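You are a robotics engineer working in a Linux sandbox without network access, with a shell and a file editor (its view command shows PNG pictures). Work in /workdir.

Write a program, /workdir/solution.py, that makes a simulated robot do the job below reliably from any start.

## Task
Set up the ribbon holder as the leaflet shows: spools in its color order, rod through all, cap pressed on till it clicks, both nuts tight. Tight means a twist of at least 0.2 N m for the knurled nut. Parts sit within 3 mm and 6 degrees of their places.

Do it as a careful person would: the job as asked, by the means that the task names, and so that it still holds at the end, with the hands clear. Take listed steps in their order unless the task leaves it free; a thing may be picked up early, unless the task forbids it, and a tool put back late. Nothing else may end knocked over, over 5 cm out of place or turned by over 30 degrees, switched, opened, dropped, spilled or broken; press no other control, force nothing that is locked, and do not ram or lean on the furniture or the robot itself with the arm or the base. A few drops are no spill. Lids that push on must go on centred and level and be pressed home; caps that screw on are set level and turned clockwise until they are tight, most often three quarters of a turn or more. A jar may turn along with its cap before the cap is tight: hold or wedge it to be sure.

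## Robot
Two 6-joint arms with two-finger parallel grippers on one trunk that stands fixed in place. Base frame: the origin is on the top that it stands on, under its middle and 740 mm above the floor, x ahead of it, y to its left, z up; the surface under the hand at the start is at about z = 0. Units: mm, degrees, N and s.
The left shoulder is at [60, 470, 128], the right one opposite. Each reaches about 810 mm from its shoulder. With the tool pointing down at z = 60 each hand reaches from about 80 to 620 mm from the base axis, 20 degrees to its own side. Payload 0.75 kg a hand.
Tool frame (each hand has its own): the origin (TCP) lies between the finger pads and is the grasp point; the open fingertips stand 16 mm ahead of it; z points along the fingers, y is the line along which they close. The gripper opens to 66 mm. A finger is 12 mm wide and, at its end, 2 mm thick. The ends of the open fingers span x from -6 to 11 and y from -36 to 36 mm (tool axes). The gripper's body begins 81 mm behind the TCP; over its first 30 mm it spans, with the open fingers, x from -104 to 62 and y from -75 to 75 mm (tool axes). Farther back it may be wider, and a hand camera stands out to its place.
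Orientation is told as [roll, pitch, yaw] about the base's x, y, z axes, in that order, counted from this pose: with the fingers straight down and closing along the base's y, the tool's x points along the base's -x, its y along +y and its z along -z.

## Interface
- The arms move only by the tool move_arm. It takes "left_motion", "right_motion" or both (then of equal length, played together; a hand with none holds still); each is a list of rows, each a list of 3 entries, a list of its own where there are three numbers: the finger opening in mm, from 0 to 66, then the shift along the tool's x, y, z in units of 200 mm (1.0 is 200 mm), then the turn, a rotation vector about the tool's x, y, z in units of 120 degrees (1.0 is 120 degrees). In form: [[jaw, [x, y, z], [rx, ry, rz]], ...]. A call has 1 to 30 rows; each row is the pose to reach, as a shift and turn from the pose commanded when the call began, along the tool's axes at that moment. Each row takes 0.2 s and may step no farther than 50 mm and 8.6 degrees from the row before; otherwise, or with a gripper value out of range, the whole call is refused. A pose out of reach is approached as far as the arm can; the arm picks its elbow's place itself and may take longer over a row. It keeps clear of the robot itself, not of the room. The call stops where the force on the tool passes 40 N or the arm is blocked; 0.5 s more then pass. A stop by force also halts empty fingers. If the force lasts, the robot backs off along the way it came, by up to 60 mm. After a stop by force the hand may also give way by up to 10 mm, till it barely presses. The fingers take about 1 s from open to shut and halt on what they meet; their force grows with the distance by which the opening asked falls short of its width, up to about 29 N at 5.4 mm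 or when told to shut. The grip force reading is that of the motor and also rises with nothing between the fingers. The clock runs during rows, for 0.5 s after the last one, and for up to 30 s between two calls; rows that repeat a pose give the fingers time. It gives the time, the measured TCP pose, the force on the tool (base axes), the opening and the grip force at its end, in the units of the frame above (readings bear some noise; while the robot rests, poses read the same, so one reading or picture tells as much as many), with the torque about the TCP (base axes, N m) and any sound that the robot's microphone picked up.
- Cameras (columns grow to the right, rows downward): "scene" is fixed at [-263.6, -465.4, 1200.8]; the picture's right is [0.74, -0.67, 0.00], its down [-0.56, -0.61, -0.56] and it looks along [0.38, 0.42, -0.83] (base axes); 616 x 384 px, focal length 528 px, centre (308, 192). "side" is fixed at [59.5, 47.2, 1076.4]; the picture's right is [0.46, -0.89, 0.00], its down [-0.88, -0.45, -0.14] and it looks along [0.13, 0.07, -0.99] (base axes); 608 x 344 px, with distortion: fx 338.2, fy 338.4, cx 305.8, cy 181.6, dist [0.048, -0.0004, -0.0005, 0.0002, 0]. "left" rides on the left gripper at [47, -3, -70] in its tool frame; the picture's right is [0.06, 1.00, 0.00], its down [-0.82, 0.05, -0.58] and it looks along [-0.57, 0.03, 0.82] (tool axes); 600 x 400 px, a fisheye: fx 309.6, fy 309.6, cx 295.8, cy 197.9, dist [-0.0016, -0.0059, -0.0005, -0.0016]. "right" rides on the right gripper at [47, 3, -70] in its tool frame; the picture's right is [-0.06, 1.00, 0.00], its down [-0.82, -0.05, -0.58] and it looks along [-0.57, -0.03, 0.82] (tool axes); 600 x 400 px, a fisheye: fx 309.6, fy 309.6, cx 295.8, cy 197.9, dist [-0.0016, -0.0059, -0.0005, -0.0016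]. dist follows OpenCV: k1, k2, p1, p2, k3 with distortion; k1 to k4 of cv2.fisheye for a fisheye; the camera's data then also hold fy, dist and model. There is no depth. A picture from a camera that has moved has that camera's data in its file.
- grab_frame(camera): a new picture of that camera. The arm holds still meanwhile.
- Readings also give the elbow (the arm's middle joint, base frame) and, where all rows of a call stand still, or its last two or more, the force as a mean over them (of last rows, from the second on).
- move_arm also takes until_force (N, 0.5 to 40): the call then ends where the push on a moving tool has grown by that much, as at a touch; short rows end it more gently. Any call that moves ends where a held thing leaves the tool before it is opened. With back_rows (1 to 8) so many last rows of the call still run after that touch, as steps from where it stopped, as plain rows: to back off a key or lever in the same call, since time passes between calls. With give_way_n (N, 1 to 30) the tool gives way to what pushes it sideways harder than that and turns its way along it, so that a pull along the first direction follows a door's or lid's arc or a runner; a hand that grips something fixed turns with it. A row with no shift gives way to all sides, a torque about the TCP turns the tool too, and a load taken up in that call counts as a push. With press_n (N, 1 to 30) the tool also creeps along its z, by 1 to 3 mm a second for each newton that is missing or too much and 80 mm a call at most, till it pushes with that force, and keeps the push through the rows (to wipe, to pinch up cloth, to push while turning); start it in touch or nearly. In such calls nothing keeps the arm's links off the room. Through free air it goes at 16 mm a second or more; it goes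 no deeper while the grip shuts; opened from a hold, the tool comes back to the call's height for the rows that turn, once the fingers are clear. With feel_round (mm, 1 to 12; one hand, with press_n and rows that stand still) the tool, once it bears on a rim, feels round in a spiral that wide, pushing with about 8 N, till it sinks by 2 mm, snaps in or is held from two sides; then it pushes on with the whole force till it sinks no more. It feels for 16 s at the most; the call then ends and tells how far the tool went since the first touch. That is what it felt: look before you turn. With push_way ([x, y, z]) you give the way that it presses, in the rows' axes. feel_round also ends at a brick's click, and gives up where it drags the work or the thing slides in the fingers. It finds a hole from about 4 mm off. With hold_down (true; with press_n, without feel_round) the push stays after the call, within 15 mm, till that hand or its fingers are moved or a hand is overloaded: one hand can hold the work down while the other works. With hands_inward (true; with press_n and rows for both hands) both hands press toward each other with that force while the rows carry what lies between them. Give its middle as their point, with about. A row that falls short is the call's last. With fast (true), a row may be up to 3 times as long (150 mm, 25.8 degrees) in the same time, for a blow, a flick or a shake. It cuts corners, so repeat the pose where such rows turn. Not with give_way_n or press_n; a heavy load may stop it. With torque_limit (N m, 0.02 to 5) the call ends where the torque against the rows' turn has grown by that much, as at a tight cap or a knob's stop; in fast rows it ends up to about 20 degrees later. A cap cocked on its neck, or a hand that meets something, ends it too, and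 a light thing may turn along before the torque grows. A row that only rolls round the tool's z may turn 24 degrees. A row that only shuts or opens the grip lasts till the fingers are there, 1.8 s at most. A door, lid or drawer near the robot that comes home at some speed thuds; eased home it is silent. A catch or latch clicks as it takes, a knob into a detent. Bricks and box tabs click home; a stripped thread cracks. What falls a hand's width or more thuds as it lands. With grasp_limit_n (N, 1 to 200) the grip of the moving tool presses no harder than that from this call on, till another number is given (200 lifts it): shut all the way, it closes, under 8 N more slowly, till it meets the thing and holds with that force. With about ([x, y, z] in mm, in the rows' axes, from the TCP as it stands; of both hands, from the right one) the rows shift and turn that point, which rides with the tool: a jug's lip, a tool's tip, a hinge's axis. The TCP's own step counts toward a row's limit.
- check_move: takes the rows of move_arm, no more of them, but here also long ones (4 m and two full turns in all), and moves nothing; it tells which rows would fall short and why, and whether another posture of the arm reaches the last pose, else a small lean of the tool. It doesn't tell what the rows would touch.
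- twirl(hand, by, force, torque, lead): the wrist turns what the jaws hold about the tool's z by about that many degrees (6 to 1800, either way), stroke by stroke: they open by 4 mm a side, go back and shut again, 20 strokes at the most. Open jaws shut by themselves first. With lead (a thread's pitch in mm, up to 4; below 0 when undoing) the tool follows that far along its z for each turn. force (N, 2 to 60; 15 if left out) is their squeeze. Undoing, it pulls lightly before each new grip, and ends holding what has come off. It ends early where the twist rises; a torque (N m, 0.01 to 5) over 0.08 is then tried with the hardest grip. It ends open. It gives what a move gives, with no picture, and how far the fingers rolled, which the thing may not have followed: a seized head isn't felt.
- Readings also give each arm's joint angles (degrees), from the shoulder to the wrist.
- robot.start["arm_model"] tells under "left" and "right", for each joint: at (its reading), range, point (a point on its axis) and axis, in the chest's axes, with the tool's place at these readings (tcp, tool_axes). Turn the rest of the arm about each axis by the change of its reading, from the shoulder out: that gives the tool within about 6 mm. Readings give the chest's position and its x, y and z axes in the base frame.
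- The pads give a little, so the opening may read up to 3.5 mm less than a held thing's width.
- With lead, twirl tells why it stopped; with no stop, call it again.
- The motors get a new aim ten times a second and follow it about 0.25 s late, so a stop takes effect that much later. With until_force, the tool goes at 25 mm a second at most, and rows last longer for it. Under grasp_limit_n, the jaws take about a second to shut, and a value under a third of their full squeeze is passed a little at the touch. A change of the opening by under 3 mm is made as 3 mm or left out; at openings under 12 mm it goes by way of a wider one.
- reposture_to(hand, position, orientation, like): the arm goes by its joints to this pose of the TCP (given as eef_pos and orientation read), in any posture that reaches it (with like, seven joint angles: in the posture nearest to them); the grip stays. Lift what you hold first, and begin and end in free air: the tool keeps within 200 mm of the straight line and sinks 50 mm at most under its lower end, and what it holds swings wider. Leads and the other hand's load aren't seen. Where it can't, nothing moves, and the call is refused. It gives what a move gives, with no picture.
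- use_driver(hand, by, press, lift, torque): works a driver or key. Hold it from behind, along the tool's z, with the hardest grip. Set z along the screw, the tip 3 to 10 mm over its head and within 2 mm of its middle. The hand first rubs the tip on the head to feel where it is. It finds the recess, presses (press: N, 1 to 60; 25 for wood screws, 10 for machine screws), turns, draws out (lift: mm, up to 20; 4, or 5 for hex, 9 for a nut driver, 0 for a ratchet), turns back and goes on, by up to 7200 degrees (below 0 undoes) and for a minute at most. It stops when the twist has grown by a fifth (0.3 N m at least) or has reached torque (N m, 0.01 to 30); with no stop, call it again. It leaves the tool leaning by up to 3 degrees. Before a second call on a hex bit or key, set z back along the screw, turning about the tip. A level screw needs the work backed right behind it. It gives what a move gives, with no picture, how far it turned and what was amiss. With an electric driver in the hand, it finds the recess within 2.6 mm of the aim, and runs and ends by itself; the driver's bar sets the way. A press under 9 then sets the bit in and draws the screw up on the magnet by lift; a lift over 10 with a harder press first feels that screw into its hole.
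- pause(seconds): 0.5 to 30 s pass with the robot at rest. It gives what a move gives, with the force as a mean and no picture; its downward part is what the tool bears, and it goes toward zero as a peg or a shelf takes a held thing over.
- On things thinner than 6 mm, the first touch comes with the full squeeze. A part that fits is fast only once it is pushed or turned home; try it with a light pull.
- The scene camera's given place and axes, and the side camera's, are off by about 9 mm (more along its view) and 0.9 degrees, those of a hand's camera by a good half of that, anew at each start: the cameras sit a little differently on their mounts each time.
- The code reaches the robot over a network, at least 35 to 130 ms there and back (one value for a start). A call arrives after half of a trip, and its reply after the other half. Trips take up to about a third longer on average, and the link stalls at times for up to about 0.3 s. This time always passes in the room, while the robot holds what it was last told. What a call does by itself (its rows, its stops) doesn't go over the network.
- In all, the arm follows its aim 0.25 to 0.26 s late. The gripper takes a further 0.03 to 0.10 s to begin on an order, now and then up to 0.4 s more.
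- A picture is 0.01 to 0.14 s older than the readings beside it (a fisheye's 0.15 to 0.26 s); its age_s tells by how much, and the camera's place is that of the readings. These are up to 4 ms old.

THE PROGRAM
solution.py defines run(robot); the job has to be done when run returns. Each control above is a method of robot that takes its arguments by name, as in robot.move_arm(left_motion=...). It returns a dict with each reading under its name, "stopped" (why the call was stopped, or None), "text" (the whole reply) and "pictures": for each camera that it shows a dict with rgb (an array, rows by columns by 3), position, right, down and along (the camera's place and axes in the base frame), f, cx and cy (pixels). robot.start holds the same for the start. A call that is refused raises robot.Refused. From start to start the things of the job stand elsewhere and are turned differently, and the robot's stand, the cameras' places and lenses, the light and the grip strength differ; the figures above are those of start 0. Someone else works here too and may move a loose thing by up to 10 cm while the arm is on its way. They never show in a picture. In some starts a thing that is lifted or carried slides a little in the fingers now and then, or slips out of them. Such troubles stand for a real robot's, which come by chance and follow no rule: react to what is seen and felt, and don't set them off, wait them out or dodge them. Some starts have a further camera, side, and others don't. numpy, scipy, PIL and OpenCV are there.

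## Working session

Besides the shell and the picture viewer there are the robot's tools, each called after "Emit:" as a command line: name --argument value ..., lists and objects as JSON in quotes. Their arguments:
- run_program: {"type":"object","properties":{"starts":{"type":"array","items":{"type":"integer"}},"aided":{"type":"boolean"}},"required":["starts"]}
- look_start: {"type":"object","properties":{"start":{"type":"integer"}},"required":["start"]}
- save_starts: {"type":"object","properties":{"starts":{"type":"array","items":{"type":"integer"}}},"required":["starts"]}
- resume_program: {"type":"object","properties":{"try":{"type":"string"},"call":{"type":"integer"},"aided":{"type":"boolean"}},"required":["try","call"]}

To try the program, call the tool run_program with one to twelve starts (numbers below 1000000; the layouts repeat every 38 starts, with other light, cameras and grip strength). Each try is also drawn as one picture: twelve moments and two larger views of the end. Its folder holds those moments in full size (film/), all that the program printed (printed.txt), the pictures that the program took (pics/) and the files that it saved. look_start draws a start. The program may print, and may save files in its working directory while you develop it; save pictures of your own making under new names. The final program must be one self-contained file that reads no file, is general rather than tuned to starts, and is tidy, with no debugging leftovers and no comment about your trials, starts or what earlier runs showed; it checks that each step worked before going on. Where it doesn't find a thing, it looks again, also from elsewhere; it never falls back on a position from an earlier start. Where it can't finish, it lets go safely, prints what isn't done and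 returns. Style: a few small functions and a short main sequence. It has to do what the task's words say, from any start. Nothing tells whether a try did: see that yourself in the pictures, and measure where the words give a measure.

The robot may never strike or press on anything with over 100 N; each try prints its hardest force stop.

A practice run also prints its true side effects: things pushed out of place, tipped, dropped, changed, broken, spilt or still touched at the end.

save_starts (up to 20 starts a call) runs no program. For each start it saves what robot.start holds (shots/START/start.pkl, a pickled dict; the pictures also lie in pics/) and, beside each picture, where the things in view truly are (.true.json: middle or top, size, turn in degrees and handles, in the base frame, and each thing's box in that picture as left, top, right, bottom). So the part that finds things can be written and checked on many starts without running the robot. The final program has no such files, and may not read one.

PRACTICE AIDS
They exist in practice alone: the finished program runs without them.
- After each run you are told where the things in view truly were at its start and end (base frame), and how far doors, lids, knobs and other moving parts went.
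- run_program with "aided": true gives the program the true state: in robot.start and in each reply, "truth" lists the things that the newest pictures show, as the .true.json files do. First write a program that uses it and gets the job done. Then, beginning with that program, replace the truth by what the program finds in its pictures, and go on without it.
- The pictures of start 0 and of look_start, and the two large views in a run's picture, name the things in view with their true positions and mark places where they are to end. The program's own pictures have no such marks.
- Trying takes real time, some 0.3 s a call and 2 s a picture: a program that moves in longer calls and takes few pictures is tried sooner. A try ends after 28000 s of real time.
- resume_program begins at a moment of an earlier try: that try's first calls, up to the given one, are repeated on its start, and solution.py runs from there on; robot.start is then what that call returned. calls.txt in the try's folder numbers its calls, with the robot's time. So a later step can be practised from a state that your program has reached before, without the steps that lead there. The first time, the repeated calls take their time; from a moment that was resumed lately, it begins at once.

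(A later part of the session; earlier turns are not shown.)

```bash
cd /workdir && cat src/a_geometry.py src/b_shapes.py src/c_parts.py
```

```text
from collections import namedtuple
from functools import lru_cache

import cv2
import numpy as np
from scipy.ndimage import gaussian_filter1d
from scipy.spatial import ConvexHull
from scipy.spatial.transform import Rotation

# ---------------------------------------------------------------- poses (4 x 4; mm and degrees)

X, Y, Z = np.eye(3)
DOWN = np.diag([-1.0, 1.0, -1.0, 1.0])


def pose(shift=(0, 0, 0), turn=(0, 0, 0)):
    """The pose with this position and rotation vector."""
    result = np.eye(4)
    result[:3, :3] = cv2.Rodrigues(np.radians(np.asarray(turn, float)))[0]
    result[:3, 3] = shift
    return result


def twist(frame):
    """Position and rotation vector of a pose, as six numbers."""
    return np.r_[frame[:3, 3], Rotation.from_matrix(frame[:3, :3]).as_rotvec(degrees=True)]


def inv(frame):
    return np.linalg.inv(frame)


def apply(frame, points):
    return np.asarray(points, float) @ frame[:3, :3].T + frame[:3, 3]


def unit(vector):
    return vector / (np.linalg.norm(vector, axis=-1, keepdims=True) + 1e-12)


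def norm(vector):
    return float(np.linalg.norm(vector))


def shifted(frame, shift):
    return pose(shift) @ frame


def heading(vector):
    return float(np.degrees(np.arctan2(vector[1], vector[0])))


def wrap(angle, period=360):
    return (angle + period / 2) % period - period / 2


def angle_between(a, b):
    return float(np.degrees(np.arccos(np.clip(unit(a) @ unit(b), -1, 1))))


# ---------------------------------------------------------------- shapes


def box(xs, ys, zs):
    return np.array([[x, y, z] for x in xs for y in ys for z in zs], float)


def circle(radius, sides=32):
    angles = np.arange(sides) * 2 * np.pi / sides
    return radius * np.c_[np.cos(angles), np.sin(angles)]


def lathe(axis, profile, at=(0, 0, 0), sides=32):
    """Corners of a convex body of revolution; profile lists (place along the axis, radius)."""
    return np.vstack([np.insert(circle(radius, sides), axis, place, axis=1) for place, radius in profile]) + at


def rounded(end, radius, fillet):
    """The profile of a cylinder's end with a rounded edge."""
    return [(end - np.sign(end) * fillet * (1 - sin), radius - fillet * (1 - cos)) for cos, sin in circle(1.0, 12)[:4]]


def plate(half_width, ys, bottom, top, top_radius, bottom_radius=0.0):
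    """Corners of an upright plate across y, with rounded corners."""
    arc = circle(1.0, 16)[:5]
    outline = np.vstack([[half_width - top_radius, top - top_radius] + arc * top_radius,
                         [half_width - bottom_radius, bottom + bottom_radius] + arc * [1, -1] * bottom_radius])
    return np.array([[side * x, y, z] for x, z in outline for side in (-1, 1) for y in ys])


def hull_edges(corners):
    """Face planes of a convex body, and its edges as (start, end, one face's normal, the other's)."""
    hull = ConvexHull(corners)
    edges = []
    for face, (triangle, others) in enumerate(zip(hull.simplices, hull.neighbors)):
        for k, other in enumerate(others):
            first, second = hull.equations[[face, other], :3]
            if other > face and first @ second < 0.9999:
                edges.append([*corners[np.delete(triangle, k)], first, second])
    return np.unique(hull.equations.round(6), axis=0), np.array(edges)


def rim_edges(axis, side, centre, radius):
    """The edges round the mouth of a hole in a face that looks along side * axis."""
    ring = lathe(axis, [(0, radius)], sides=16 if radius < 8 else 32)
    after = np.roll(ring, -1, axis=0)
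    normal = np.tile(np.eye(3)[axis] * side, (len(ring), 1))
    scale = radius / norm(ring[0] + after[0]) * 2
    return np.stack([ring * scale + centre, after * scale + centre, normal, -unit(ring + after)], axis=1)


def along_edges(edges, step):
    """Points spread along edges, and the edge of each."""
    counts = np.maximum(1, np.linalg.norm(edges[:, 1] - edges[:, 0], axis=1) / step).astype(int)
    part = np.concatenate([(np.arange(n) + 0.5) / n for n in counts])[:, None]
    index = np.repeat(np.arange(len(edges)), counts)
    return edges[index, 0] + part * (edges[index, 1] - edges[index, 0]), index


class Shape:
    """A rigid thing of convex bodies, with points along its edges; those of blank bodies are not looked for."""

    def __init__(self, colour, bodies, holes=(), blank=(), step=2.0):
        self.colour = colour
        self.solids, outlines = zip(*[hull_edges(body) for body in (*bodies, *blank)])
        self.corners = np.vstack([*bodies, *blank])
        self.skin = np.vstack([self.corners, along_edges(np.vstack(outlines), 4)[0]])
        self.bounds = self.corners.min(0), self.corners.max(0)
        rims = [rim_edges(*hole) for hole in holes]
        edges = np.vstack([*outlines[:len(bodies)], *rims])
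        points, index = along_edges(edges, step)
        start, end, first, second = edges[index].transpose(1, 0, 2)
        of_hole, aside = index >= len(edges) - sum(map(len, rims)), 0.3 * unit(first - second)
        keep = of_hole | (np.minimum(self.distances(points + aside), self.distances(points - aside)) > -0.01)
        self.points, self.tangents = points[keep], unit(end - start)[keep]
        self.faces, self.of_hole = np.stack([first, second], axis=1)[keep], of_hole[keep]
        self.sharp = (self.faces[:, 0] * self.faces[:, 1]).sum(1) < 0.8

    def distances(self, points):
        """How far points are outside the shape, at least."""
        return np.min([(points @ planes[:, :3].T + planes[:, 3]).max(1) for planes in self.solids], axis=0)

    def depth(self, eye, rays):
        """How far each ray goes from the eye, in its own lengths, until it meets the shape."""
        nearest = np.full(len(rays), np.inf)
        for planes in self.solids:
            slope = rays @ planes[:, :3].T
            reach = -(planes[:, :3] @ eye + planes[:, 3]) / np.where(np.abs(slope) < 1e-9, 1e-9, slope)
            enter = np.where(slope < -1e-9, reach, 0).max(1)
            leave = np.where(slope < -1e-9, np.inf, reach).min(1)
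            nearest = np.minimum(nearest, np.where(enter < leave, enter, np.inf))
        return nearest



def gap(first, second, enough=15.0):
    """The least distance between two things, each a shape and its pose; below zero if they overlap."""
    least = enough
    for (shape, frame), (other, other_frame) in ((first, second), (second, first)):
        points = apply(inv(other_frame) @ frame, shape.skin)
        points = points[((points > other.bounds[0] - enough) & (points < other.bounds[1] + enough)).all(1)]
        least = min(least, other.distances(points).min(initial=enough))
    return least

# ---------------------------------------------------------------- the parts
# The holder's frame lies on the table under the rod's middle; y runs along the rod, the studs stand at -x.

TABLE, FLOOR, RAIL_TOP, ROD_HEIGHT, WALL_TOP = -1.3, 10.0, 24.1, 39.0, 59.0
WALL_IN, WALL_OUT, PITCH, ROD_LENGTH = 93.15, 101.2, 38.0, 230.3
STUD_X, STUD_Y, COLLAR_TOP, STUD_TOP = -77.7, 82.2, 19.0, 39.0


def make_holder():
    bodies, blank, holes = [box((-98.3, 42.1), (-WALL_OUT, WALL_OUT), (0, FLOOR))], [], []
    for side in (-1, 1):
        bodies += [plate(42.1, (side * WALL_IN, side * WALL_OUT), FLOOR - 1, WALL_TOP, 8.4),
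                   box((-87.2, -63.4), (side * 100, side * 123.2), (0, 1.5)),
                   box((side * 35.2, side * 42.1), (-94, 94), (FLOOR - 1, RAIL_TOP))]
        bodies += [box((side * 26.25, side * 36), (bay * PITCH - 16.55, bay * PITCH + 16.55), (FLOOR - 1, RAIL_TOP))
                   for bay in range(-2, 3)]
        blank += [lathe(2, [(FLOOR, 8), (COLLAR_TOP, 8)], (STUD_X, side * STUD_Y, 0), 12),
                  lathe(2, [(FLOOR, 3.2), (STUD_TOP, 3.2)], (STUD_X, side * STUD_Y, 0), 8)]
        holes += [(1, side, (0, side * WALL_OUT, ROD_HEIGHT), 5.45), (1, -side, (0, side * WALL_IN, ROD_HEIGHT), 5.45)]
    return Shape('holder', bodies, holes, blank, step=2.5)


def finger_pair(opening, outline):
    """Two bodies; the outline lists corners of a finger's inner face as (x, z, thickness)."""
    return [np.array([[x, side * (opening / 2 + y), z] for x, z, thick in outline for y in (0, thick)])
            for side in (-1, 1)]


@lru_cache
def make_fingers(opening):
    """Both fingers in the tool's frame."""
    tips = finger_pair(opening, ((-1.3, 15.9, 1.5), (8.6, 15.9, 1.5), (22.3, -40, 17.3), (-11.4, -40, 17.3)))
    roots = finger_pair(opening - 1, ((-13, -34, 20), (23, -34, 20), (34, -50, 20), (34, -66, 20), (-20, -66, 20)))
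    return Shape('dark', tips, blank=roots, step=1.0)


def spins(axis, step):
    return [pose(turn=axis * angle) for angle in range(0, 360, step)]


def grip(centre, closing, tilt=0.0):
    """A tool pose in a part's frame: down on it, closing along a level heading, tilted about that line."""
    return pose(centre, Z * (closing - 90)) @ DOWN @ pose(turn=Y * tilt)


class Kind:
    """A kind of part.

    rests: ways to lie, each a pose over the ground with what then carries the part
    yaws, area: the headings to try, and the size of the patch of its first colour that gives it away
    symmetries: turns that leave it the same
    grips: tool poses in its frame, each with the width between the fingers and a cost
    rough: the shape as it looks from afar"""

    def __init__(self, name, shape, rests, yaws, area, symmetries, grips, rough=None):
        self.name, self.shape, self.rests, self.yaws, self.area = name, shape, rests, yaws, area
        self.symmetries, self.grips, self.rough = symmetries, grips, rough or shape


def lying(height, turn=(0, 0, 0), support=None):
    return pose(Z * height, turn), support and Shape('wood', [box(*support)])


def make_spool(colour):
    discs = [lathe(1, [(start, radius), (end, radius)], sides=40)
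             for start, end, radius in ((-14.1, -12.8, 28), (-12.8, 12.8, 27), (12.8, 14.1, 28))]
    rings = [(1, side, (0, side * 14.1, 0), radius) for side in (-1, 1) for radius in (11.4, 13.5, 25.85)]
    shape = Shape(f'{colour} white', discs, rings)
    rough = Shape(colour, discs[1:2], [(1, side, (0, side * 12.8, 0), 11.8) for side in (-1, 1)])
    rests = [lying(33, support=((-30, 30), (-28, 28), (-33, -19))), lying(28), lying(14, X * 90)]
    grips = [(grip((0, 0, 0), 0, tilt) @ pose((-3, 0, -8)), 56, abs(tilt)) for tilt in (0, -45, 45)]
    grips += [(grip((0, 0, 20), 90) @ pose(-X * 3), 28, 30)]
    return Kind(f'{colour} spool', shape, rests, range(0, 180, 12), (500, 4500),
                [a @ b for a in spins(Y, 10) for b in spins(Z, 180)], grips, rough=rough)


HOLDER = make_holder()
HAND = Shape('dark', [box((-18, 18), (-76, 76), (-95, -68)), box((18, 64), (-14, 14), (-88, -64)),
                      box((-114, -30), (-33, 33), (-132, -84)), box((-40, 40), (-40, 40), (-220, -92))], step=50)
LEAFLET = Shape('white', [np.array([[x, y, z] for x, z in ((0, 0), (193, 0), (152, 265)) for y in (-210, 210)])], step=5)
SPOOLS = {colour: make_spool(colour) for colour in ('red', 'orange', 'yellow', 'green', 'blue')}
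DIVIDER = Kind(
    'divider',
    Shape('white', [plate(34.6, (-2.1, 2.1), -28, 16, 7.5, 1)], [(1, s, (0, s * 2.1, 0), 7.2) for s in (-1, 1)], step=1.5),
    [lying(33, support=((-30, 30), (-17, 17), (-33, -17))), lying(2, X * 90)], range(0, 180, 6), (150, 9000),
    spins(Z, 180),
    [(grip((0, 0, 8), 90, tilt) @ pose((-3, 0, -6)), 4, 0) for tilt in (0, -15, 15, -30, 30)])
ROD = Kind(
    'rod',
    Shape('dark white steel', [lathe(1, [*rounded(-12, 10.85, 2.2), (11.3, 10.85)]),
                               lathe(1, [(10, 4.85), (221, 4.85), (ROD_LENGTH, 2.4)], sides=24)]),
    [lying(22, support=((-16, 16), (20, 195), (-22, 2))), lying(11, X * -1.6)], range(0, 360, 3), (250, 1200),
    spins(Y, 10),
    [(grip((0, 0, 0), 180, tilt) @ pose((-3, 0, -7)), 22, cost) for tilt, cost in ((-15, 35), (-25, 0), (-35, 0), (-45, 0), (-55, 0))])
CAP = Kind(
    'cap',
    Shape('dark', [lathe(1, [(-11.5, 11.6), *rounded(11.5, 11.6, 4.1)])], [(1, -1, (0, -11.5, 0), 5.5)], step=1),
    [lying(11.3), lying(12, X * -90)], range(-90, 90, 15), (250, 1200),
    spins(Y, 10),
    [(grip((0, 2, 0), closing, way * tilt) @ pose((-3, 0, -8)), 22, cost)
     for closing, way, cost in ((0, -1, 0), (180, 1, 40)) for tilt in (25, 35, 50)])
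BAR = Kind(
    'guide bar',
    Shape('pink', [box((-9, 9), (-97.1, 97.1), (-5.4, 5.4))],
          [(2, side, (0, end * STUD_Y, side * 5.4), 3.55) for side in (-1, 1) for end in (-1, 1)]),
    [lying(5.5), lying(9, Y * 90)], range(0, 180, 3), (1000, 6500),
    [a @ b for a in spins(Y, 180) for b in spins(Z, 180)],
    [(grip((0, along, -2.5), 180, tilt) @ pose(-Z * (16 + abs(tilt) / 8)), 18, abs(along - 20) / 4)
     for along in (20, 0, 45, -25, -50) for tilt in (0, -15, 15, -30, 30)])
NUT = Kind(
    'nut',
    Shape('brass', [lathe(2, [(-4.3, 13.25), (4.3, 13.25)])], [(2, 1, (0, 0, 4.3), 3.1)],
          blank=[lathe(2, [(-8.7, 6), (-4, 6)], sides=8)], step=1),
    [lying(8.7)], [0], (250, 1200),
    spins(Z, 15),
    [(grip((0, 0, -5), 90, tilt) @ pose(-Z * (16 + abs(tilt) / 8)), 26.5, tilt * 5) for tilt in (0, 20, 40)])
PARTS = {BAR: 1, NUT: 2, **{spool: 1 for spool in SPOOLS.values()}, ROD: 1, CAP: 1, DIVIDER: 4}
```

```bash
cd /workdir && cat src/d_vision.py
```

```text
# ---------------------------------------------------------------- pictures

# hue from, hue to, least and most saturation, least and most brightness (the table's is 1)
COLOURS = {
    'holder': (105, 165, 0.12, 0.6, 0.12, 9),
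    'pink': (320, 355, 0.2, 0.7, 0.2, 9),
    'brass': (33, 52, 0.58, 2, 0.15, 1.3),
    'white': (5, 80, 0.025, 0.38, 0.45, 9),
    'dark': (0, 360, -1, 0.3, -1, 0.53),
    'steel': (0, 360, -1, 0.045, -1, 9),
    'red': (348, 372, 0.4, 2, 0.2, 9),
    'orange': (13, 28, 0.58, 2, 0.5, 9),
    'yellow': (36, 58, 0.45, 2, 0.3, 9),
    'green': (112, 165, 0.36, 2, 0.15, 9),
    'blue': (203, 235, 0.36, 2, 0.2, 9),
}
TABLE_RGB = np.array([0.92, 0.98, 1.0])


def ramp(value, edge, width):
    return np.clip((value - edge) / width + 0.5, 0, 1)


class Picture:
    """A hand camera's picture, white-balanced, with the camera's pose and what hides parts of it."""

    def __init__(self, data, frame, gains):
        self.data, self.frame, self.hiding = data, frame, []
        self.rgb = data['rgb'].astype(np.float32) * np.float32(gains)
        shades = self.rgb[::3, ::3].reshape(-1, 3) / TABLE_RGB
        table = shades[(np.ptp(shades, axis=1) < 0.07 * shades[:, 1]) & (shades[:, 1] > 0.45), 1]
        if len(table) > 1500:
            self.rgb /= np.median(table)
        self.hsv = cv2.cvtColor(cv2.GaussianBlur(self.rgb, (0, 0), 0.8), cv2.COLOR_RGB2HSV)
        self.focal = np.array([data['f'], data['fy']])
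        self.centre = np.array([data['cx'], data['cy']])
        self.masks = {}
        self.clear = np.zeros(self.rgb.shape[:2], np.float32)
        cv2.circle(self.clear, tuple(self.centre.astype(int).tolist()), int(self.focal[0]) - 4, 1.0, -1)
        cv2.rectangle(self.clear, (0, 0), (self.clear.shape[1] - 1, self.clear.shape[0] - 1), 0.0, 7)

    def bend(self, angle):
        return angle * (1 + sum(k * angle ** (2 * n + 2) for n, k in enumerate(self.data['dist'])))

    def project(self, points):
        local = apply(inv(self.frame), points)
        radius = np.hypot(local[..., 0], local[..., 1]) + 1e-9
        angle = np.minimum(np.arctan2(radius, local[..., 2]), 1.4)
        return local[..., :2] * (self.bend(angle) / radius)[..., None] * self.focal + self.centre

    def rays(self, pixels):
        offset = (np.asarray(pixels, float) - self.centre) / self.focal
        angle = bent = np.linalg.norm(offset, axis=-1, keepdims=True)
        for _ in range(4):
            angle = angle + bent - self.bend(angle)
        return np.concatenate([unit(offset) * np.sin(angle), np.cos(angle)], axis=-1) @ self.frame[:3, :3].T

    def at_height(self, pixels, height):
        rays = self.rays(pixels)
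        return self.frame[:3, 3] + rays * (height - self.frame[2, 3]) / np.minimum(rays[..., 2:], -1e-3)

    def slant(self, points):
        """The angle from the vertical at which the camera sees points."""
        return np.degrees(np.arccos(unit(self.frame[:3, 3] - points)[..., 2]))

    def covered(self, shape, frame):
        """Which pixels a shape covers."""
        rows, columns = self.clear.shape
        rays = self.rays(np.mgrid[1.5:columns:4, 1.5:rows:4].T.reshape(-1, 2)) @ frame[:3, :3]
        hit = np.isfinite(shape.depth(apply(inv(frame), self.frame[:3, 3]), rays))
        return cv2.dilate(cv2.resize(np.float32(hit).reshape(-1, columns // 4), (columns, rows)), None, iterations=2)

    def shows(self, pixels):
        return sample(self.clear, pixels) > 0.6

    def unhidden(self, points, things):
        """Which points lie behind none of the things."""
        free = np.ones(len(points), bool)
        for shape, frame in things:
            eye = apply(inv(frame), self.frame[:3, 3])
            free[free] = shape.depth(eye, apply(inv(frame), points[free]) - eye) > 0.995
        return free

    def mask(self, colour):
        """How well each pixel matches a colour, from 0 to 1."""
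        if ' ' in colour and colour not in self.masks:
            self.masks[colour] = np.max([self.mask(each) for each in colour.split()], axis=0)
        if colour not in self.masks:
            hue, saturation, value = cv2.split(self.hsv)
            low, high, pale, deep, dim, bright = COLOURS[colour]
            fits = ramp(saturation, pale, 0.02 + 0.2 * abs(pale)) * ramp(-saturation, -deep, 0.08)
            fits *= ramp(value, dim, 0.1) * ramp(-value, -bright, 0.15)
            if high - low < 360:
                fits *= ramp(-np.abs(wrap(hue - (low + high) / 2)), (low - high) / 2, 8)
            if colour == 'dark':
                fits *= 1 - self.mask('holder')
            self.masks[colour] = fits.astype(np.float32)
        return self.masks[colour]


def sample(image, pixels):
    if pixels.size == 0:
        return np.zeros(pixels.shape[:-1] + image.shape[2:], np.float32)
    grid = np.float32(pixels).reshape(-1, pixels.shape[-2], 2)
    values = cv2.remap(image, grid, None, cv2.INTER_LINEAR, borderMode=cv2.BORDER_REPLICATE)
    return values.reshape(pixels.shape[:-1] + image.shape[2:])


# ---------------------------------------------------------------- fitting shapes to edges


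def visible_edges(picture, shape, frame, outline_only):
    """Edge points that should show: their indices, pixels, outward normals and which lie on the outline."""
    eye = apply(inv(frame), picture.frame[:3, 3])
    facing = (shape.faces * unit(eye - shape.points)[:, None]).sum(2)
    contour = (facing.prod(1) < 0) & (facing.max(1) > 0.12 * shape.sharp) & ~shape.of_hole
    crease = shape.sharp & (facing.min(1) > 0.2) | shape.of_hole & (facing[:, 0] > 0.2)
    index = np.flatnonzero(contour if outline_only else contour | crease)
    index = index[picture.unhidden(apply(frame, shape.points[index]), [(shape, frame)])]
    points = apply(frame, shape.points[index])
    pixels = picture.project(points)
    along = unit(picture.project(points + 0.1 * shape.tangents[index] @ frame[:3, :3].T) - pixels)
    normals = along[:, ::-1] * [1, -1]
    outward = picture.project(points + 0.1 * shape.faces[index].sum(1) @ frame[:3, :3].T) - pixels
    normals *= np.sign((normals * outward).sum(1))[:, None]
    beyond = picture.rays(pixels + 3 * normals) @ frame[:3, :3]
    outline = contour[index] & np.isinf(shape.depth(eye, beyond))
    keep = outline if outline_only else np.ones(len(index), bool)
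    return index[keep], pixels[keep], normals[keep], outline[keep]


def match_edges(picture, shape, frame, reach):
    """Looks up to reach pixels across each edge; returns points, pixels found, normals and weights."""
    coarse = reach > 5
    edges = visible_edges(picture, shape, frame, coarse)
    seen = picture.shows(edges[1]) & picture.unhidden(apply(frame, shape.points[edges[0]]), picture.hiding)
    index, pixels, normals, outline = (part[seen] for part in edges)
    if len(index) == 0:
        return np.zeros((0, 3)), pixels, normals, np.zeros(0)
    stride = 1.0 if coarse else 0.5
    steps = np.arange(-reach - 3, reach + 3.1, stride)
    lines = pixels[:, None] + steps[:, None] * normals[:, None]
    fits = sample(picture.mask(shape.colour), lines)
    before, after = np.roll(fits, int(2.5 / stride), 1), np.roll(fits, -int(2.5 / stride), 1)
    if coarse:
        strength = -gaussian_filter1d(fits, 1.5, axis=1, order=1) * 0.5
    else:
        along = normals[:, None, ::-1] * [1, -1]
        colours = sum(sample(picture.rgb, lines + k * along) for k in (-1.2, 0, 1.2)) / 3
        slope = gaussian_filter1d(colours, 1.4, axis=1, order=1) / stride
        grey = slope.mean(2)
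        strength = np.sqrt(grey ** 2 + 3 * ((slope - grey[..., None]) ** 2).sum(2))
    peak = (strength >= np.roll(strength, 1, 1)) & (strength > np.roll(strength, -1, 1)) & (np.abs(steps) <= reach)
    gate = np.where(outline[:, None], np.clip(1.5 * (before - after), 0, 1), np.maximum(before, after))
    if 'steel' in shape.colour and not coarse:
        gate = np.maximum(gate, 0.7)
    score = np.minimum(strength, 0.12) * gate * peak * picture.shows(lines)
    rows, best = np.arange(len(index)), np.clip((score * np.exp(-(steps / reach) ** 2)).argmax(1), 1, len(steps) - 2)
    low, top, high = (strength[rows, best + k] for k in (-1, 0, 1))
    offset = steps[best] + stride * np.clip(0.5 * (high - low) / (2 * top - low - high + 1e-9), -1, 1)
    return shape.points[index], pixels + offset[:, None] * normals, normals, ramp(score[rows, best], 0.035, 0.05)


def edge_system(picture, matches, frame, pivot):
    """Edge misses in pixels, and how they change as the thing moves about the pivot."""
    local, found, normals, _ = matches
    points = apply(frame, local)
    pixels = picture.project(points)
    pull = np.stack([((picture.project(points + 0.01 * axis) - pixels) * normals).sum(1) * 100
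                     for axis in pivot[:3, :3].T], axis=1)
    turn = np.cross(apply(inv(pivot), points), pull) * np.pi / 180
    return ((found - pixels) * normals).sum(1), np.c_[pull, turn]


class Fit:
    """A fitted pose, the share of edges that agree with it, their number and what they tell about it."""

    def __init__(self, frame, share, count, information):
        self.frame, self.share, self.count, self.information = frame, share, count, information


def fit(shape, pictures, guess, sigma, reaches=(12, 8, 4, 3, 2), pivot=None):
    """Moves a shape from a guess onto its edges; sigma is the guess's doubt along and about the pivot's axes."""
    pivot = guess if pivot is None else pivot
    offset, prior, change = inv(pivot) @ guess, np.diag(1.0 / np.square(sigma)), np.zeros(6)
    for reach in reaches:
        matches = [match_edges(picture, shape, pivot @ offset, reach) for picture in pictures]
        trust = np.concatenate([match[3] for match in matches])
        for scale in (0.6, 0.35, 0.25):
            systems = [edge_system(p, m, pivot @ offset, pivot) for p, m in zip(pictures, matches)]
            miss, slope = (np.concatenate(part) for part in zip(*systems))
            weight = trust / (1 + (miss / (scale * reach)) ** 2) ** 2 / max(1.0, reach / 3) ** 2
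            information = slope.T @ (slope * weight[:, None])
            step = np.linalg.solve(information + prior, slope.T @ (weight * miss) - prior @ change)
            change += step
            pivot = pivot @ pose(step[:3], step[3:])
    agree = int(((np.abs(miss) < 1.0) & (trust > 0.3)).sum())
    return Fit(pivot @ offset, agree / max(1, len(miss)), agree, information)


def outline_scores(shape, picture, frame, shifts):
    """For each shift of a pose: how well the outline frames the shape's colour, and how much of it shows."""
    index, _, normals, _ = visible_edges(picture, shape, frame, True)
    if len(index) < 8:
        return np.zeros((2, len(shifts)))
    some = slice(None, None, 1 + len(index) // 70)
    pixels = picture.project(apply(frame, shape.points[index[some]]) + shifts[:, None])
    mask, shown = picture.mask(shape.colour), picture.shows(pixels)
    contrast = sum(sample(mask, pixels - k * normals[some]) - sample(mask, pixels + k * normals[some]) for k in (1.5, 4))
    return (contrast * shown).mean(1) / 2, shown.mean(1)


def level_grid(span, stride):
    steps = np.arange(-span, span + 0.1, stride)
    return np.array([[x, y, 0] for x in steps for y in steps])


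def seek(shape, pictures, guess, shifts, yaws=(0,), most=1):
    """The shifts and turns of a guess, apart from each other, whose outlines best frame the shape's colour."""
    frames = [pose(guess[:3, 3], Z * yaw) @ shifted(guess, -guess[:3, 3]) for yaw in yaws]
    scores = np.array([sum(outline_scores(shape, picture, frame, shifts)[0] for picture in pictures)
                       for frame in frames])
    best = []
    while len(best) < most and (not best or scores.max() > 0.2):
        turn, place = np.unravel_index(scores.argmax(), scores.shape)
        best.append(shifted(frames[turn], shifts[place]))
        scores[:, np.linalg.norm(shifts - shifts[place], axis=1) < 25] = -1
    return best


def blobs(picture, colour, height):
    """For each patch of a colour, the 3 mm cells that it would cover if it lay at that height."""
    mask = cv2.morphologyEx(np.uint8(picture.mask(colour) * picture.clear > 0.5), cv2.MORPH_OPEN, np.ones((3, 3)))
    count, labels = cv2.connectedComponents(cv2.morphologyEx(mask, cv2.MORPH_CLOSE, np.ones((7, 7))))
    for label in range(1, count):
        points = picture.at_height(np.argwhere(labels == label)[:, ::-1], height)
        points = points[picture.slant(points) < 52]
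        if len(points) > 40:
            cells = np.unique((points[:, :2] / 3).round(), axis=0) * 3
            yield np.c_[cells, np.zeros(len(cells))]


def contrast(shape, pictures, frame):
    """How well a shape's outline frames its colour in the pictures, up to 1."""
    framed, shown = sum(np.ravel(outline_scores(shape, picture, frame, np.zeros((1, 3)))) for picture in pictures)
    return framed / max(shown, 0.5)


def refit(shape, pictures, guess, doubt=5.0):
    """Fits a resting part anew; returns a score up to 1 and its pose."""
    points = apply(guess, shape.points[::5])
    pictures = [picture for picture in pictures if picture.shows(picture.project(points)).mean() > 0.4]
    pictures = sorted(pictures, key=lambda picture: picture.slant(points.mean(0)))[:2]
    if not pictures:
        return 0.0, guess
    nearest = min(norm(picture.frame[:3, 3] - guess[:3, 3]) for picture in pictures)
    reaches = [reach for reach in (30, 20, 12, 8, 6) if reach < 600 * doubt / nearest] + [4, 3, 2]
    found = fit(shape, pictures, guess, (doubt, doubt, 1, 0.3, 0.3, 8), reaches, pose(guess[:3, 3]))
    return found.share * contrast(shape, pictures, found.frame), found.frame


def sightings(kind, rest, pictures, ground):
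    """Where the pictures may show a part that rests in this way, as (score, pose)."""
    patches = [(picture.slant(cells.mean(0)), picture, cells) for picture in pictures
               for cells in blobs(picture, kind.rough.colour.split()[0], rest[2, 3]) if kind.area[0] < 9 * len(cells) < kind.area[1]]
    tried = []
    for _, picture, cells in sorted(patches, key=lambda patch: patch[0]):
        middle = cells.mean(0)
        if ground(middle) is None or sum(norm(middle - other) < 10 for other in tried) > 1:
            continue
        tried.append(middle)
        shifts = (cells - middle)[::1 + len(cells) // 300]
        for guess in seek(kind.rough, [picture], shifted(rest, middle + Z * ground(middle)), shifts, kind.yaws, 4):
            if contrast(kind.rough, [picture], guess) > 0.2:
                yield refit(kind.rough, pictures, guess)


def table_gains(rgb):
    """Gains that give the table, which fills most of a picture's upper part, its known colour."""
    pixels = np.float32(rgb[10:140, 60:540]).reshape(-1, 3) + 1
    plain = (pixels.min(1) > 0.62 * pixels.max(1)) & (pixels.max(1) > 60) & (pixels[:, 2] > 0.9 * pixels[:, 1])
    return TABLE_RGB / np.median(pixels[plain] if plain.sum() > 2000 else pixels, axis=0)
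```

```bash
cd /workdir && cat src/e_arm.py src/f_calib.py
```

```text
# ---------------------------------------------------------------- an arm

JOINTS = [0, 1, 3, 4, 5, 6]
OPEN = 66.0
STIFFNESS = np.array([2.6, 6.0, 6.5, 1.3, 2.5, 1.0])  # N m for each degree that a joint trails its command
HOLDER_NEAR = np.array([345.0, 110.0, 0.0])


class Trouble(Exception):
    """A step did not work."""


def rotation_of(columns, position):
    frame = pose(position)
    frame[:3, :3] = Rotation.from_matrix(np.transpose(columns)).as_matrix()
    return frame


def lag(angles, way):
    """How far a command must lie beyond joint angles: for the arm's weight, and for friction the way they go."""
    sin, cos = (f(np.radians([angles[1] + 11, angles[1] + angles[2], angles[3], angles[4]])) for f in (np.sin, np.cos))
    reach = 1.04 * sin[0] + 0.75 * sin[1] + 0.23 * (sin[1] * cos[3] + cos[1] * sin[3] * cos[2])
    sag = np.array([0, -reach, -0.37 * sin[1], 0.53 * sin[1] * sin[2] * sin[3], 0, 0])
    return sag + way * np.array([0.14, 0.38 + 0.52 * abs(reach), 0.32, 0.14, 0.2, 0.17])


class Arm:
    """One arm, with its joint errors, its friction and its camera's place."""

    def __init__(self, robot, side):
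        self.robot, self.side, self.other = robot, side, None
        model = robot.start['arm_model'][side]
        self.chest = rotation_of(robot.start['chest axes'], robot.start['chest position'])
        self.axes, self.points = unit(np.array(model['axis'])[JOINTS]), np.array(model['point'])[JOINTS]
        self.rest, self.limits = np.array(model['at'])[JOINTS], np.array(model['range'])[JOINTS].T
        self.home = rotation_of(model['tool_axes'], model['tcp'])
        self.base = pose(-HOLDER_NEAR)
        self.offsets = np.zeros(6)
        self.trims, self.lost = np.zeros((2, 6)), True
        self.jaw, self.thing, self.held, self.width, self.snapped = OPEN, None, None, 0.0, False
        self.note(robot.start)
        self.command = self.angles.copy()
        data = robot.start['pictures'][side]
        camera = rotation_of([data['right'], data['down'], data['along']], data['position'])
        self.mount = inv(self.forward(self.angles)) @ self.base @ camera
        self.gains = table_gains(data['rgb'])

    def chain(self, angles):
        """The tool's pose at these joint angles, and how it moves per degree of each joint."""
        frame, axes, points = self.base @ self.chest, [], []
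        for axis, point, change in zip(self.axes, self.points, angles - self.rest):
            turn = pose(turn=axis * change)
            turn[:3, 3] = point - turn[:3, :3] @ point
            frame = frame @ turn
            axes.append(frame[:3, :3] @ axis)
            points.append(apply(frame, point))
        frame = frame @ self.home
        return frame, np.c_[np.radians(np.cross(axes, frame[:3, 3] - np.array(points))), axes].T

    def forward(self, angles):
        return self.chain(angles)[0]

    def solve(self, goal, angles):
        """Joint angles for a pose, found from the given ones; None if it is out of reach."""
        for _ in range(40):
            frame, slopes = self.chain(angles)
            miss = np.r_[goal[:3, 3] - frame[:3, 3], twist(goal @ inv(frame))[3:]]
            if norm(miss) < 0.002:
                return angles
            step = np.linalg.solve(slopes.T @ slopes + 1e-4 * np.eye(6), slopes.T @ miss)
            angles = angles + step / max(1.0, np.abs(step[:5]).max() / 15)
            angles[2] = max(angles[2], 4.0)
        return None

    def posture(self, goal, margin=8):
        """Joint angles for a true pose, well inside their ranges; None if there are none."""
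        offset = apply(inv(self.base @ self.chest), goal[:3, 3]) - self.points[1]
        swing = self.rest[0] + self.axes[0, 2] * wrap(heading(offset) - heading(self.points[4] - self.points[1]))
        angles = self.solve(goal, np.array([swing, 15, 80, 0, 80, 0]))
        if angles is None:
            return None
        angles[5] = wrap(angles[5])
        slack = np.minimum(angles - self.offsets - self.limits[0], self.limits[1] - angles + self.offsets)
        return angles if slack.min() > margin and slack[2] > 2 * margin and angles[4] > 15 else None

    def note(self, reply):
        self.reply = reply
        turn = Rotation.from_euler('xyz', reply[f'{self.side}_orientation'], degrees=True).as_rotvec(degrees=True)
        read = np.array(reply[f'{self.side}_joint angles'])[JOINTS]
        frame, slopes = self.chain(read)
        told = self.base @ pose(reply[f'{self.side}_eef_pos'], turn) @ DOWN
        miss = np.r_[told[:3, 3] - frame[:3, 3], twist(told @ inv(frame))[3:]]
        weights = np.repeat([1 / 0.13, 1 / 0.04], 3) ** 2
        self.angles = read + np.linalg.solve(slopes.T * weights @ slopes + np.eye(6) / 0.035 ** 2,
                                             slopes.T * weights @ miss)
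        self.opening = reply[f'{self.side}_opening']
        self.force, self.torque = (np.array(reply[f'{self.side}_{name}']) for name in ('force', 'ft_torque'))

    @property
    def shoulder(self):
        return apply(self.base @ self.chest, self.points[1])

    @property
    def tool(self):
        """Where the tool truly is."""
        return self.forward(self.angles + self.offsets)

    def rows(self, commands):
        start = inv(self.forward(self.command))
        steps = [twist(start @ self.forward(command)) for command in commands]
        for before, step in zip(steps, steps[1:]):
            step[3:] -= 360 * unit(step[3:]) * (norm(step[3:] - before[3:]) > 180)
        return {f'{self.side}_motion': [[self.jaw, (step[:3] / 200).tolist(), (step[3:] / 120).tolist()] for step in steps]}

    def play(self, commands, **options):
        """Sends a list of joint commands as rows of move_arm, and minds that the hand keeps what it holds."""
        for first in range(0, len(commands), 30):
            batch = commands[first:first + 30]
            self.note(self.robot.move_arm(**self.rows(batch), **options))
            self.command = batch[-1]
            self.snapped |= 'snap' in self.reply['text'] or 'click' in self.reply['text']
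            if self.reply['stopped']:
                log('STOPPED', self.side, self.reply['stopped'])
                for arm in (self, self.other):
                    arm.lose_track(self.reply)
                break
        if self.thing and ('left the tool' in (self.reply['stopped'] or '') or self.opening < 0.4 * self.width):
            log('DROP', self.thing.kind.name, self.opening, self.width, twist(self.tool))
            thing, self.thing = self.thing, None
            raise Trouble(f'the {thing.kind.name} slipped out of the fingers')

    def lose_track(self, reply):
        """Guesses the command after the robot has changed it by itself."""
        self.note(reply)
        self.command, self.lost = self.ahead(self.angles), True

    def ahead(self, angles, way=0):
        """The command that brings the joints to these readings if they come that way."""
        return angles + lag(angles, way) + (self.trims[0] * (1 + way) + self.trims[1] * (1 - way)) / 2

    def path(self, start, goal, speed):
        """True joint angles, row by row, along a straight line; big turns go the way the wrist allows."""
        frame = self.forward(start)
        change = twist(inv(frame) @ goal)
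        swings = norm(change[3:]) > 25 or norm(change[:3]) > 200
        end = self.posture(goal, 3) if swings else self.solve(goal, start)
        if end is None:
            raise Trouble(f'the {self.side} arm does not reach {goal[:3, 3].round()}')
        turn = np.abs(end - start)[3:].max() if swings else 0
        count = int(np.ceil(max(norm(change[:3]) / speed, norm(change[3:]) / 6, turn / 6, 1)))
        route = []
        for part in np.arange(1, count + 1) / count:
            between = start + part * (end - start)
            waypoint = self.forward(between) if swings else frame @ pose(turn=part * change[3:])
            waypoint[:3, 3] = frame[:3, 3] + part * (goal[:3, 3] - frame[:3, 3])
            exact = self.solve(waypoint, between)
            route.append(between if exact is None else exact)
        return route

    def route(self, goals, speed=30):
        """Joint readings, row by row, from here through true poses."""
        route = [self.angles + self.offsets]
        for goal in goals:
            route += self.path(route[-1], goal, speed)
        return np.array(route) - self.offsets

    def accepts(self, route):
        """Whether the robot would follow a route without coming too near itself."""
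        rows = self.rows(route[np.linspace(0, len(route) - 1, 31).round().astype(int)[1:]])
        return 'every row is in reach' in self.robot.check_move(**rows)['text']

    def drive(self, route, learn=True, **options):
        """Follows joint readings with commands that lead them; in free air it learns by how much they must."""
        anchor, ways, run = route[0], [np.zeros(6)], np.zeros(6)
        for angles in route[1:]:
            moves = np.abs(angles - anchor) > 0.08
            way = np.where(moves, np.sign(angles - anchor), ways[-1])
            run = run * (way == ways[-1]) + np.abs(angles - anchor) * moves
            anchor = np.where(moves, angles, anchor)
            ways.append(way)
        commands = [self.ahead(angles, way) for angles, way in zip(route, [ways[1], *ways[1:]])]
        self.play(self.bridged(commands + commands[-1:]), **options)
        if learn and not self.lost:
            miss = np.clip(route[-1] - self.angles, -0.6, 0.6) * (run > 0.5)
            self.trims = np.clip(self.trims + 0.2 * miss * [ways[-1] > 0, ways[-1] < 0], -0.7, 0.7)

    def move(self, *goals, speed=30, **options):
        """Takes the tool through true poses; speed is mm a row."""
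        self.drive(self.route(goals, speed), **options)

    def press(self, force, rows=4):
        """Pushes from where the tool is with about this force, in N along the holder's axes."""
        load = np.degrees(self.chain(self.angles)[1][:3].T @ force) / 1000
        goal = self.ahead(self.angles) + load / STIFFNESS
        self.play(self.bridged([*np.linspace(self.command, goal, rows + 1)[1:], goal]))

    def spin(self, angle):
        """Turns the last joint alone."""
        angles = np.linspace(self.command[5], angle, int(abs(angle - self.command[5]) / 20) + 3)[1:]
        self.play([np.r_[self.command[:5], each] for each in angles])

    def run_up(self, goal, back, tolerance=1.0, tries=3):
        """Comes to a pose in free air from some way back, again while it misses that line."""
        for _ in range(tries):
            self.move(shifted(goal, back), goal, speed=4)
            if norm(np.cross(self.tool[:3, 3] - goal[:3, 3], unit(back))) < tolerance:
                break
        log('  run up', _ + 1, self.tool[:3, 3] - goal[:3, 3])

    def bridged(self, commands):
        """The commands, with more put in wherever a step is too long for one row."""
        result = [self.command]
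        for command in commands:
            step = twist(inv(self.forward(result[-1])) @ self.forward(command))
            count = int(max(norm(step[:3]) / 45, norm(step[3:]) / 8)) + 1
            result += list(np.linspace(result[-1], command, count + 1)[1:])
        return result[1:]

    def restart(self, goal=None):
        """Goes to a pose in free air by an absolute order, so that the commanded pose is known again."""
        angles = self.ahead(self.angles if goal is None else self.posture(goal, 3) - self.offsets)
        frame = inv(self.base) @ self.forward(angles)
        turn = Rotation.from_matrix((frame @ DOWN)[:3, :3]).as_euler('xyz', degrees=True)
        try:
            self.note(self.robot.reposture_to(hand=self.side, position=frame[:3, 3].tolist(), orientation=turn.tolist(),
                                              like=np.insert(angles, 2, 0).tolist()))
        except self.robot.Refused as refusal:
            log('RESTART REFUSED', refusal)
            return False
        self.command, self.lost = angles, False
        return True

    def set_jaw(self, opening):
        self.jaw = float(np.clip(opening, 0, OPEN))
        self.play(self.bridged([self.ahead(self.angles)] * 2))

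    def settle(self, seconds=0.6):
        self.note(self.robot.pause(seconds=seconds))

    def look(self):
        self.settle()
        data = self.robot.grab_frame(camera=self.side)['pictures'][self.side]
        return self.picture(data)

    def picture(self, data):
        """A picture of this hand's camera, with the fingers masked."""
        picture = Picture(data, self.tool @ self.mount, self.gains)
        picture.clear *= 1 - picture.covered(make_fingers(max(round(self.opening), 1)), self.tool)
        return picture


# ---------------------------------------------------------------- calibration on the holder

ORIGIN = np.eye(4)
# the tool's yaw, its lean sideways and towards the shoulder, and its distance from the holder
CALIBRATION_VIEWS = ((0, 0, 0, 190), (50, -15, 0, 130), (100, 10, 10, 150), (30, 20, 20, 110),
                     (-40, 0, 25, 170), (-90, -15, 0, 120), (-45, 15, 0, 100), (10, -10, 5, 100))
# doubts about the base's pose, the joint readings and the camera's mount
CALIBRATION_DOUBT = np.r_[100, 100, 5, 0.7, 0.7, 20, [0.6] * 3, [3] * 3, [5] * 3, [0.5] * 3]


def hand_pose(position, yaw=0.0, lean=(0, 0, 0)):
    """The tool pointing down, turned by yaw, then leaned by a rotation vector."""
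    return pose(position, lean) @ pose(turn=Z * yaw) @ DOWN


def backed(frame, distance):
    return frame @ pose(-Z * distance)


class Calibration:
    """Finds where an arm stands in the holder's frame, its joints' errors and its camera's mount."""

    def __init__(self, arm):
        self.arm, self.base, self.mount = arm, arm.base, arm.mount
        self.state, self.sightings = np.zeros(18), {}

    def adopt(self, state):
        self.arm.base = pose(state[:3], state[3:6]) @ self.base
        self.arm.offsets = state[6:12].copy()
        self.arm.mount = pose(state[12:15], state[15:]) @ self.mount

    def misses(self, state):
        self.adopt(state)
        arm, result = self.arm, [state / CALIBRATION_DOUBT]
        for angles, seen, scale in self.sightings.values():
            tool = ORIGIN if angles is None else arm.forward(angles + arm.offsets)
            result.append(scale @ twist(inv(tool @ arm.mount @ seen)))
        return np.concatenate(result)

    def add(self, angles, picture, found, floor):
        """Takes in a sighting of the holder, or of the fingers if there are no joint angles."""
        doubt = 9 * inv(found.information + 1e-3 * np.eye(6)) + np.diag(np.repeat(floor, 3) ** 2)
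        self.sightings[picture] = angles, inv(picture.frame) @ found.frame, np.linalg.cholesky(inv(doubt)).T
        for _ in range(3):
            miss = self.misses(self.state)
            slopes = np.array([self.misses(self.state + step) - miss for step in 0.01 * np.eye(18)]) * 100
            weight = np.r_[np.ones(18), 1 / np.hypot(1, miss[18:] / 3)]
            self.state -= np.linalg.solve(slopes * weight @ slopes.T, slopes * weight @ miss)
        self.adopt(self.state)

    def see_holder(self, angles, picture):
        picture.frame = self.arm.forward(angles + self.arm.offsets) @ self.arm.mount
        found = fit(HOLDER, [picture], ORIGIN, (6, 6, 6, 2, 2, 2), (20, 12, 8, 4, 3, 2))
        for span, turn in ((24, 8), (90, 24)):
            if found.share < 0.75:
                guess = seek(HOLDER, [picture], ORIGIN, level_grid(span, span / 12), np.arange(-turn, turn + 1, 4))[0]
                other = fit(HOLDER, [picture], guess, (15, 15, 15, 4, 4, 4), (20, 12, 12, 8, 4, 4, 3, 2))
                found = max(found, other, key=lambda each: each.count)
        if found.share > 0.6 and found.count > 100:
            self.add(angles, picture, found, (0.2, 0.08))

    def see_fingers(self, picture):
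        picture = Picture(picture.data, self.arm.mount, self.arm.gains)
        found = fit(make_fingers(self.arm.opening), [picture], ORIGIN, (5, 5, 5, 1, 1, 2), (30, 20, 12, 8, 4, 3, 2))
        if found.share > 0.5:
            self.add(None, picture, found, (0.3, 0.4))

    def run(self):
        arm, views = self.arm, []
        target = np.array([-20, np.sign(arm.shoulder[1]) * 25, 30])
        for yaw, sideways, least, distance in CALIBRATION_VIEWS:
            out = unit((target - arm.shoulder) * [1, 1, 0])
            yaw = heading(out) + yaw * np.sign(arm.shoulder[1])
            tools = [backed(hand_pose(target, yaw, np.cross(out, Z) * lean + out * sideways), distance)
                     for lean in range(least, 46, 5)]
            tools = [tool for tool in tools if arm.posture(tool, 12) is not None and tool[2, 3] > 105]
            if tools:
                arm.move(tools[0])
                picture = arm.look()
                views.append((arm.angles, picture))
                self.see_holder(*views[-1])
        for angles, picture in views[:3]:
            self.see_fingers(picture)
            self.see_holder(angles, picture)
        if sum(picture in self.sightings for _, picture in views) < 4:
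            raise Trouble(f'the {arm.side} camera does not find the holder')
        log(len(self.sightings), self.state, 'rms', np.sqrt((self.misses(self.state)[18:] ** 2).mean()))
```

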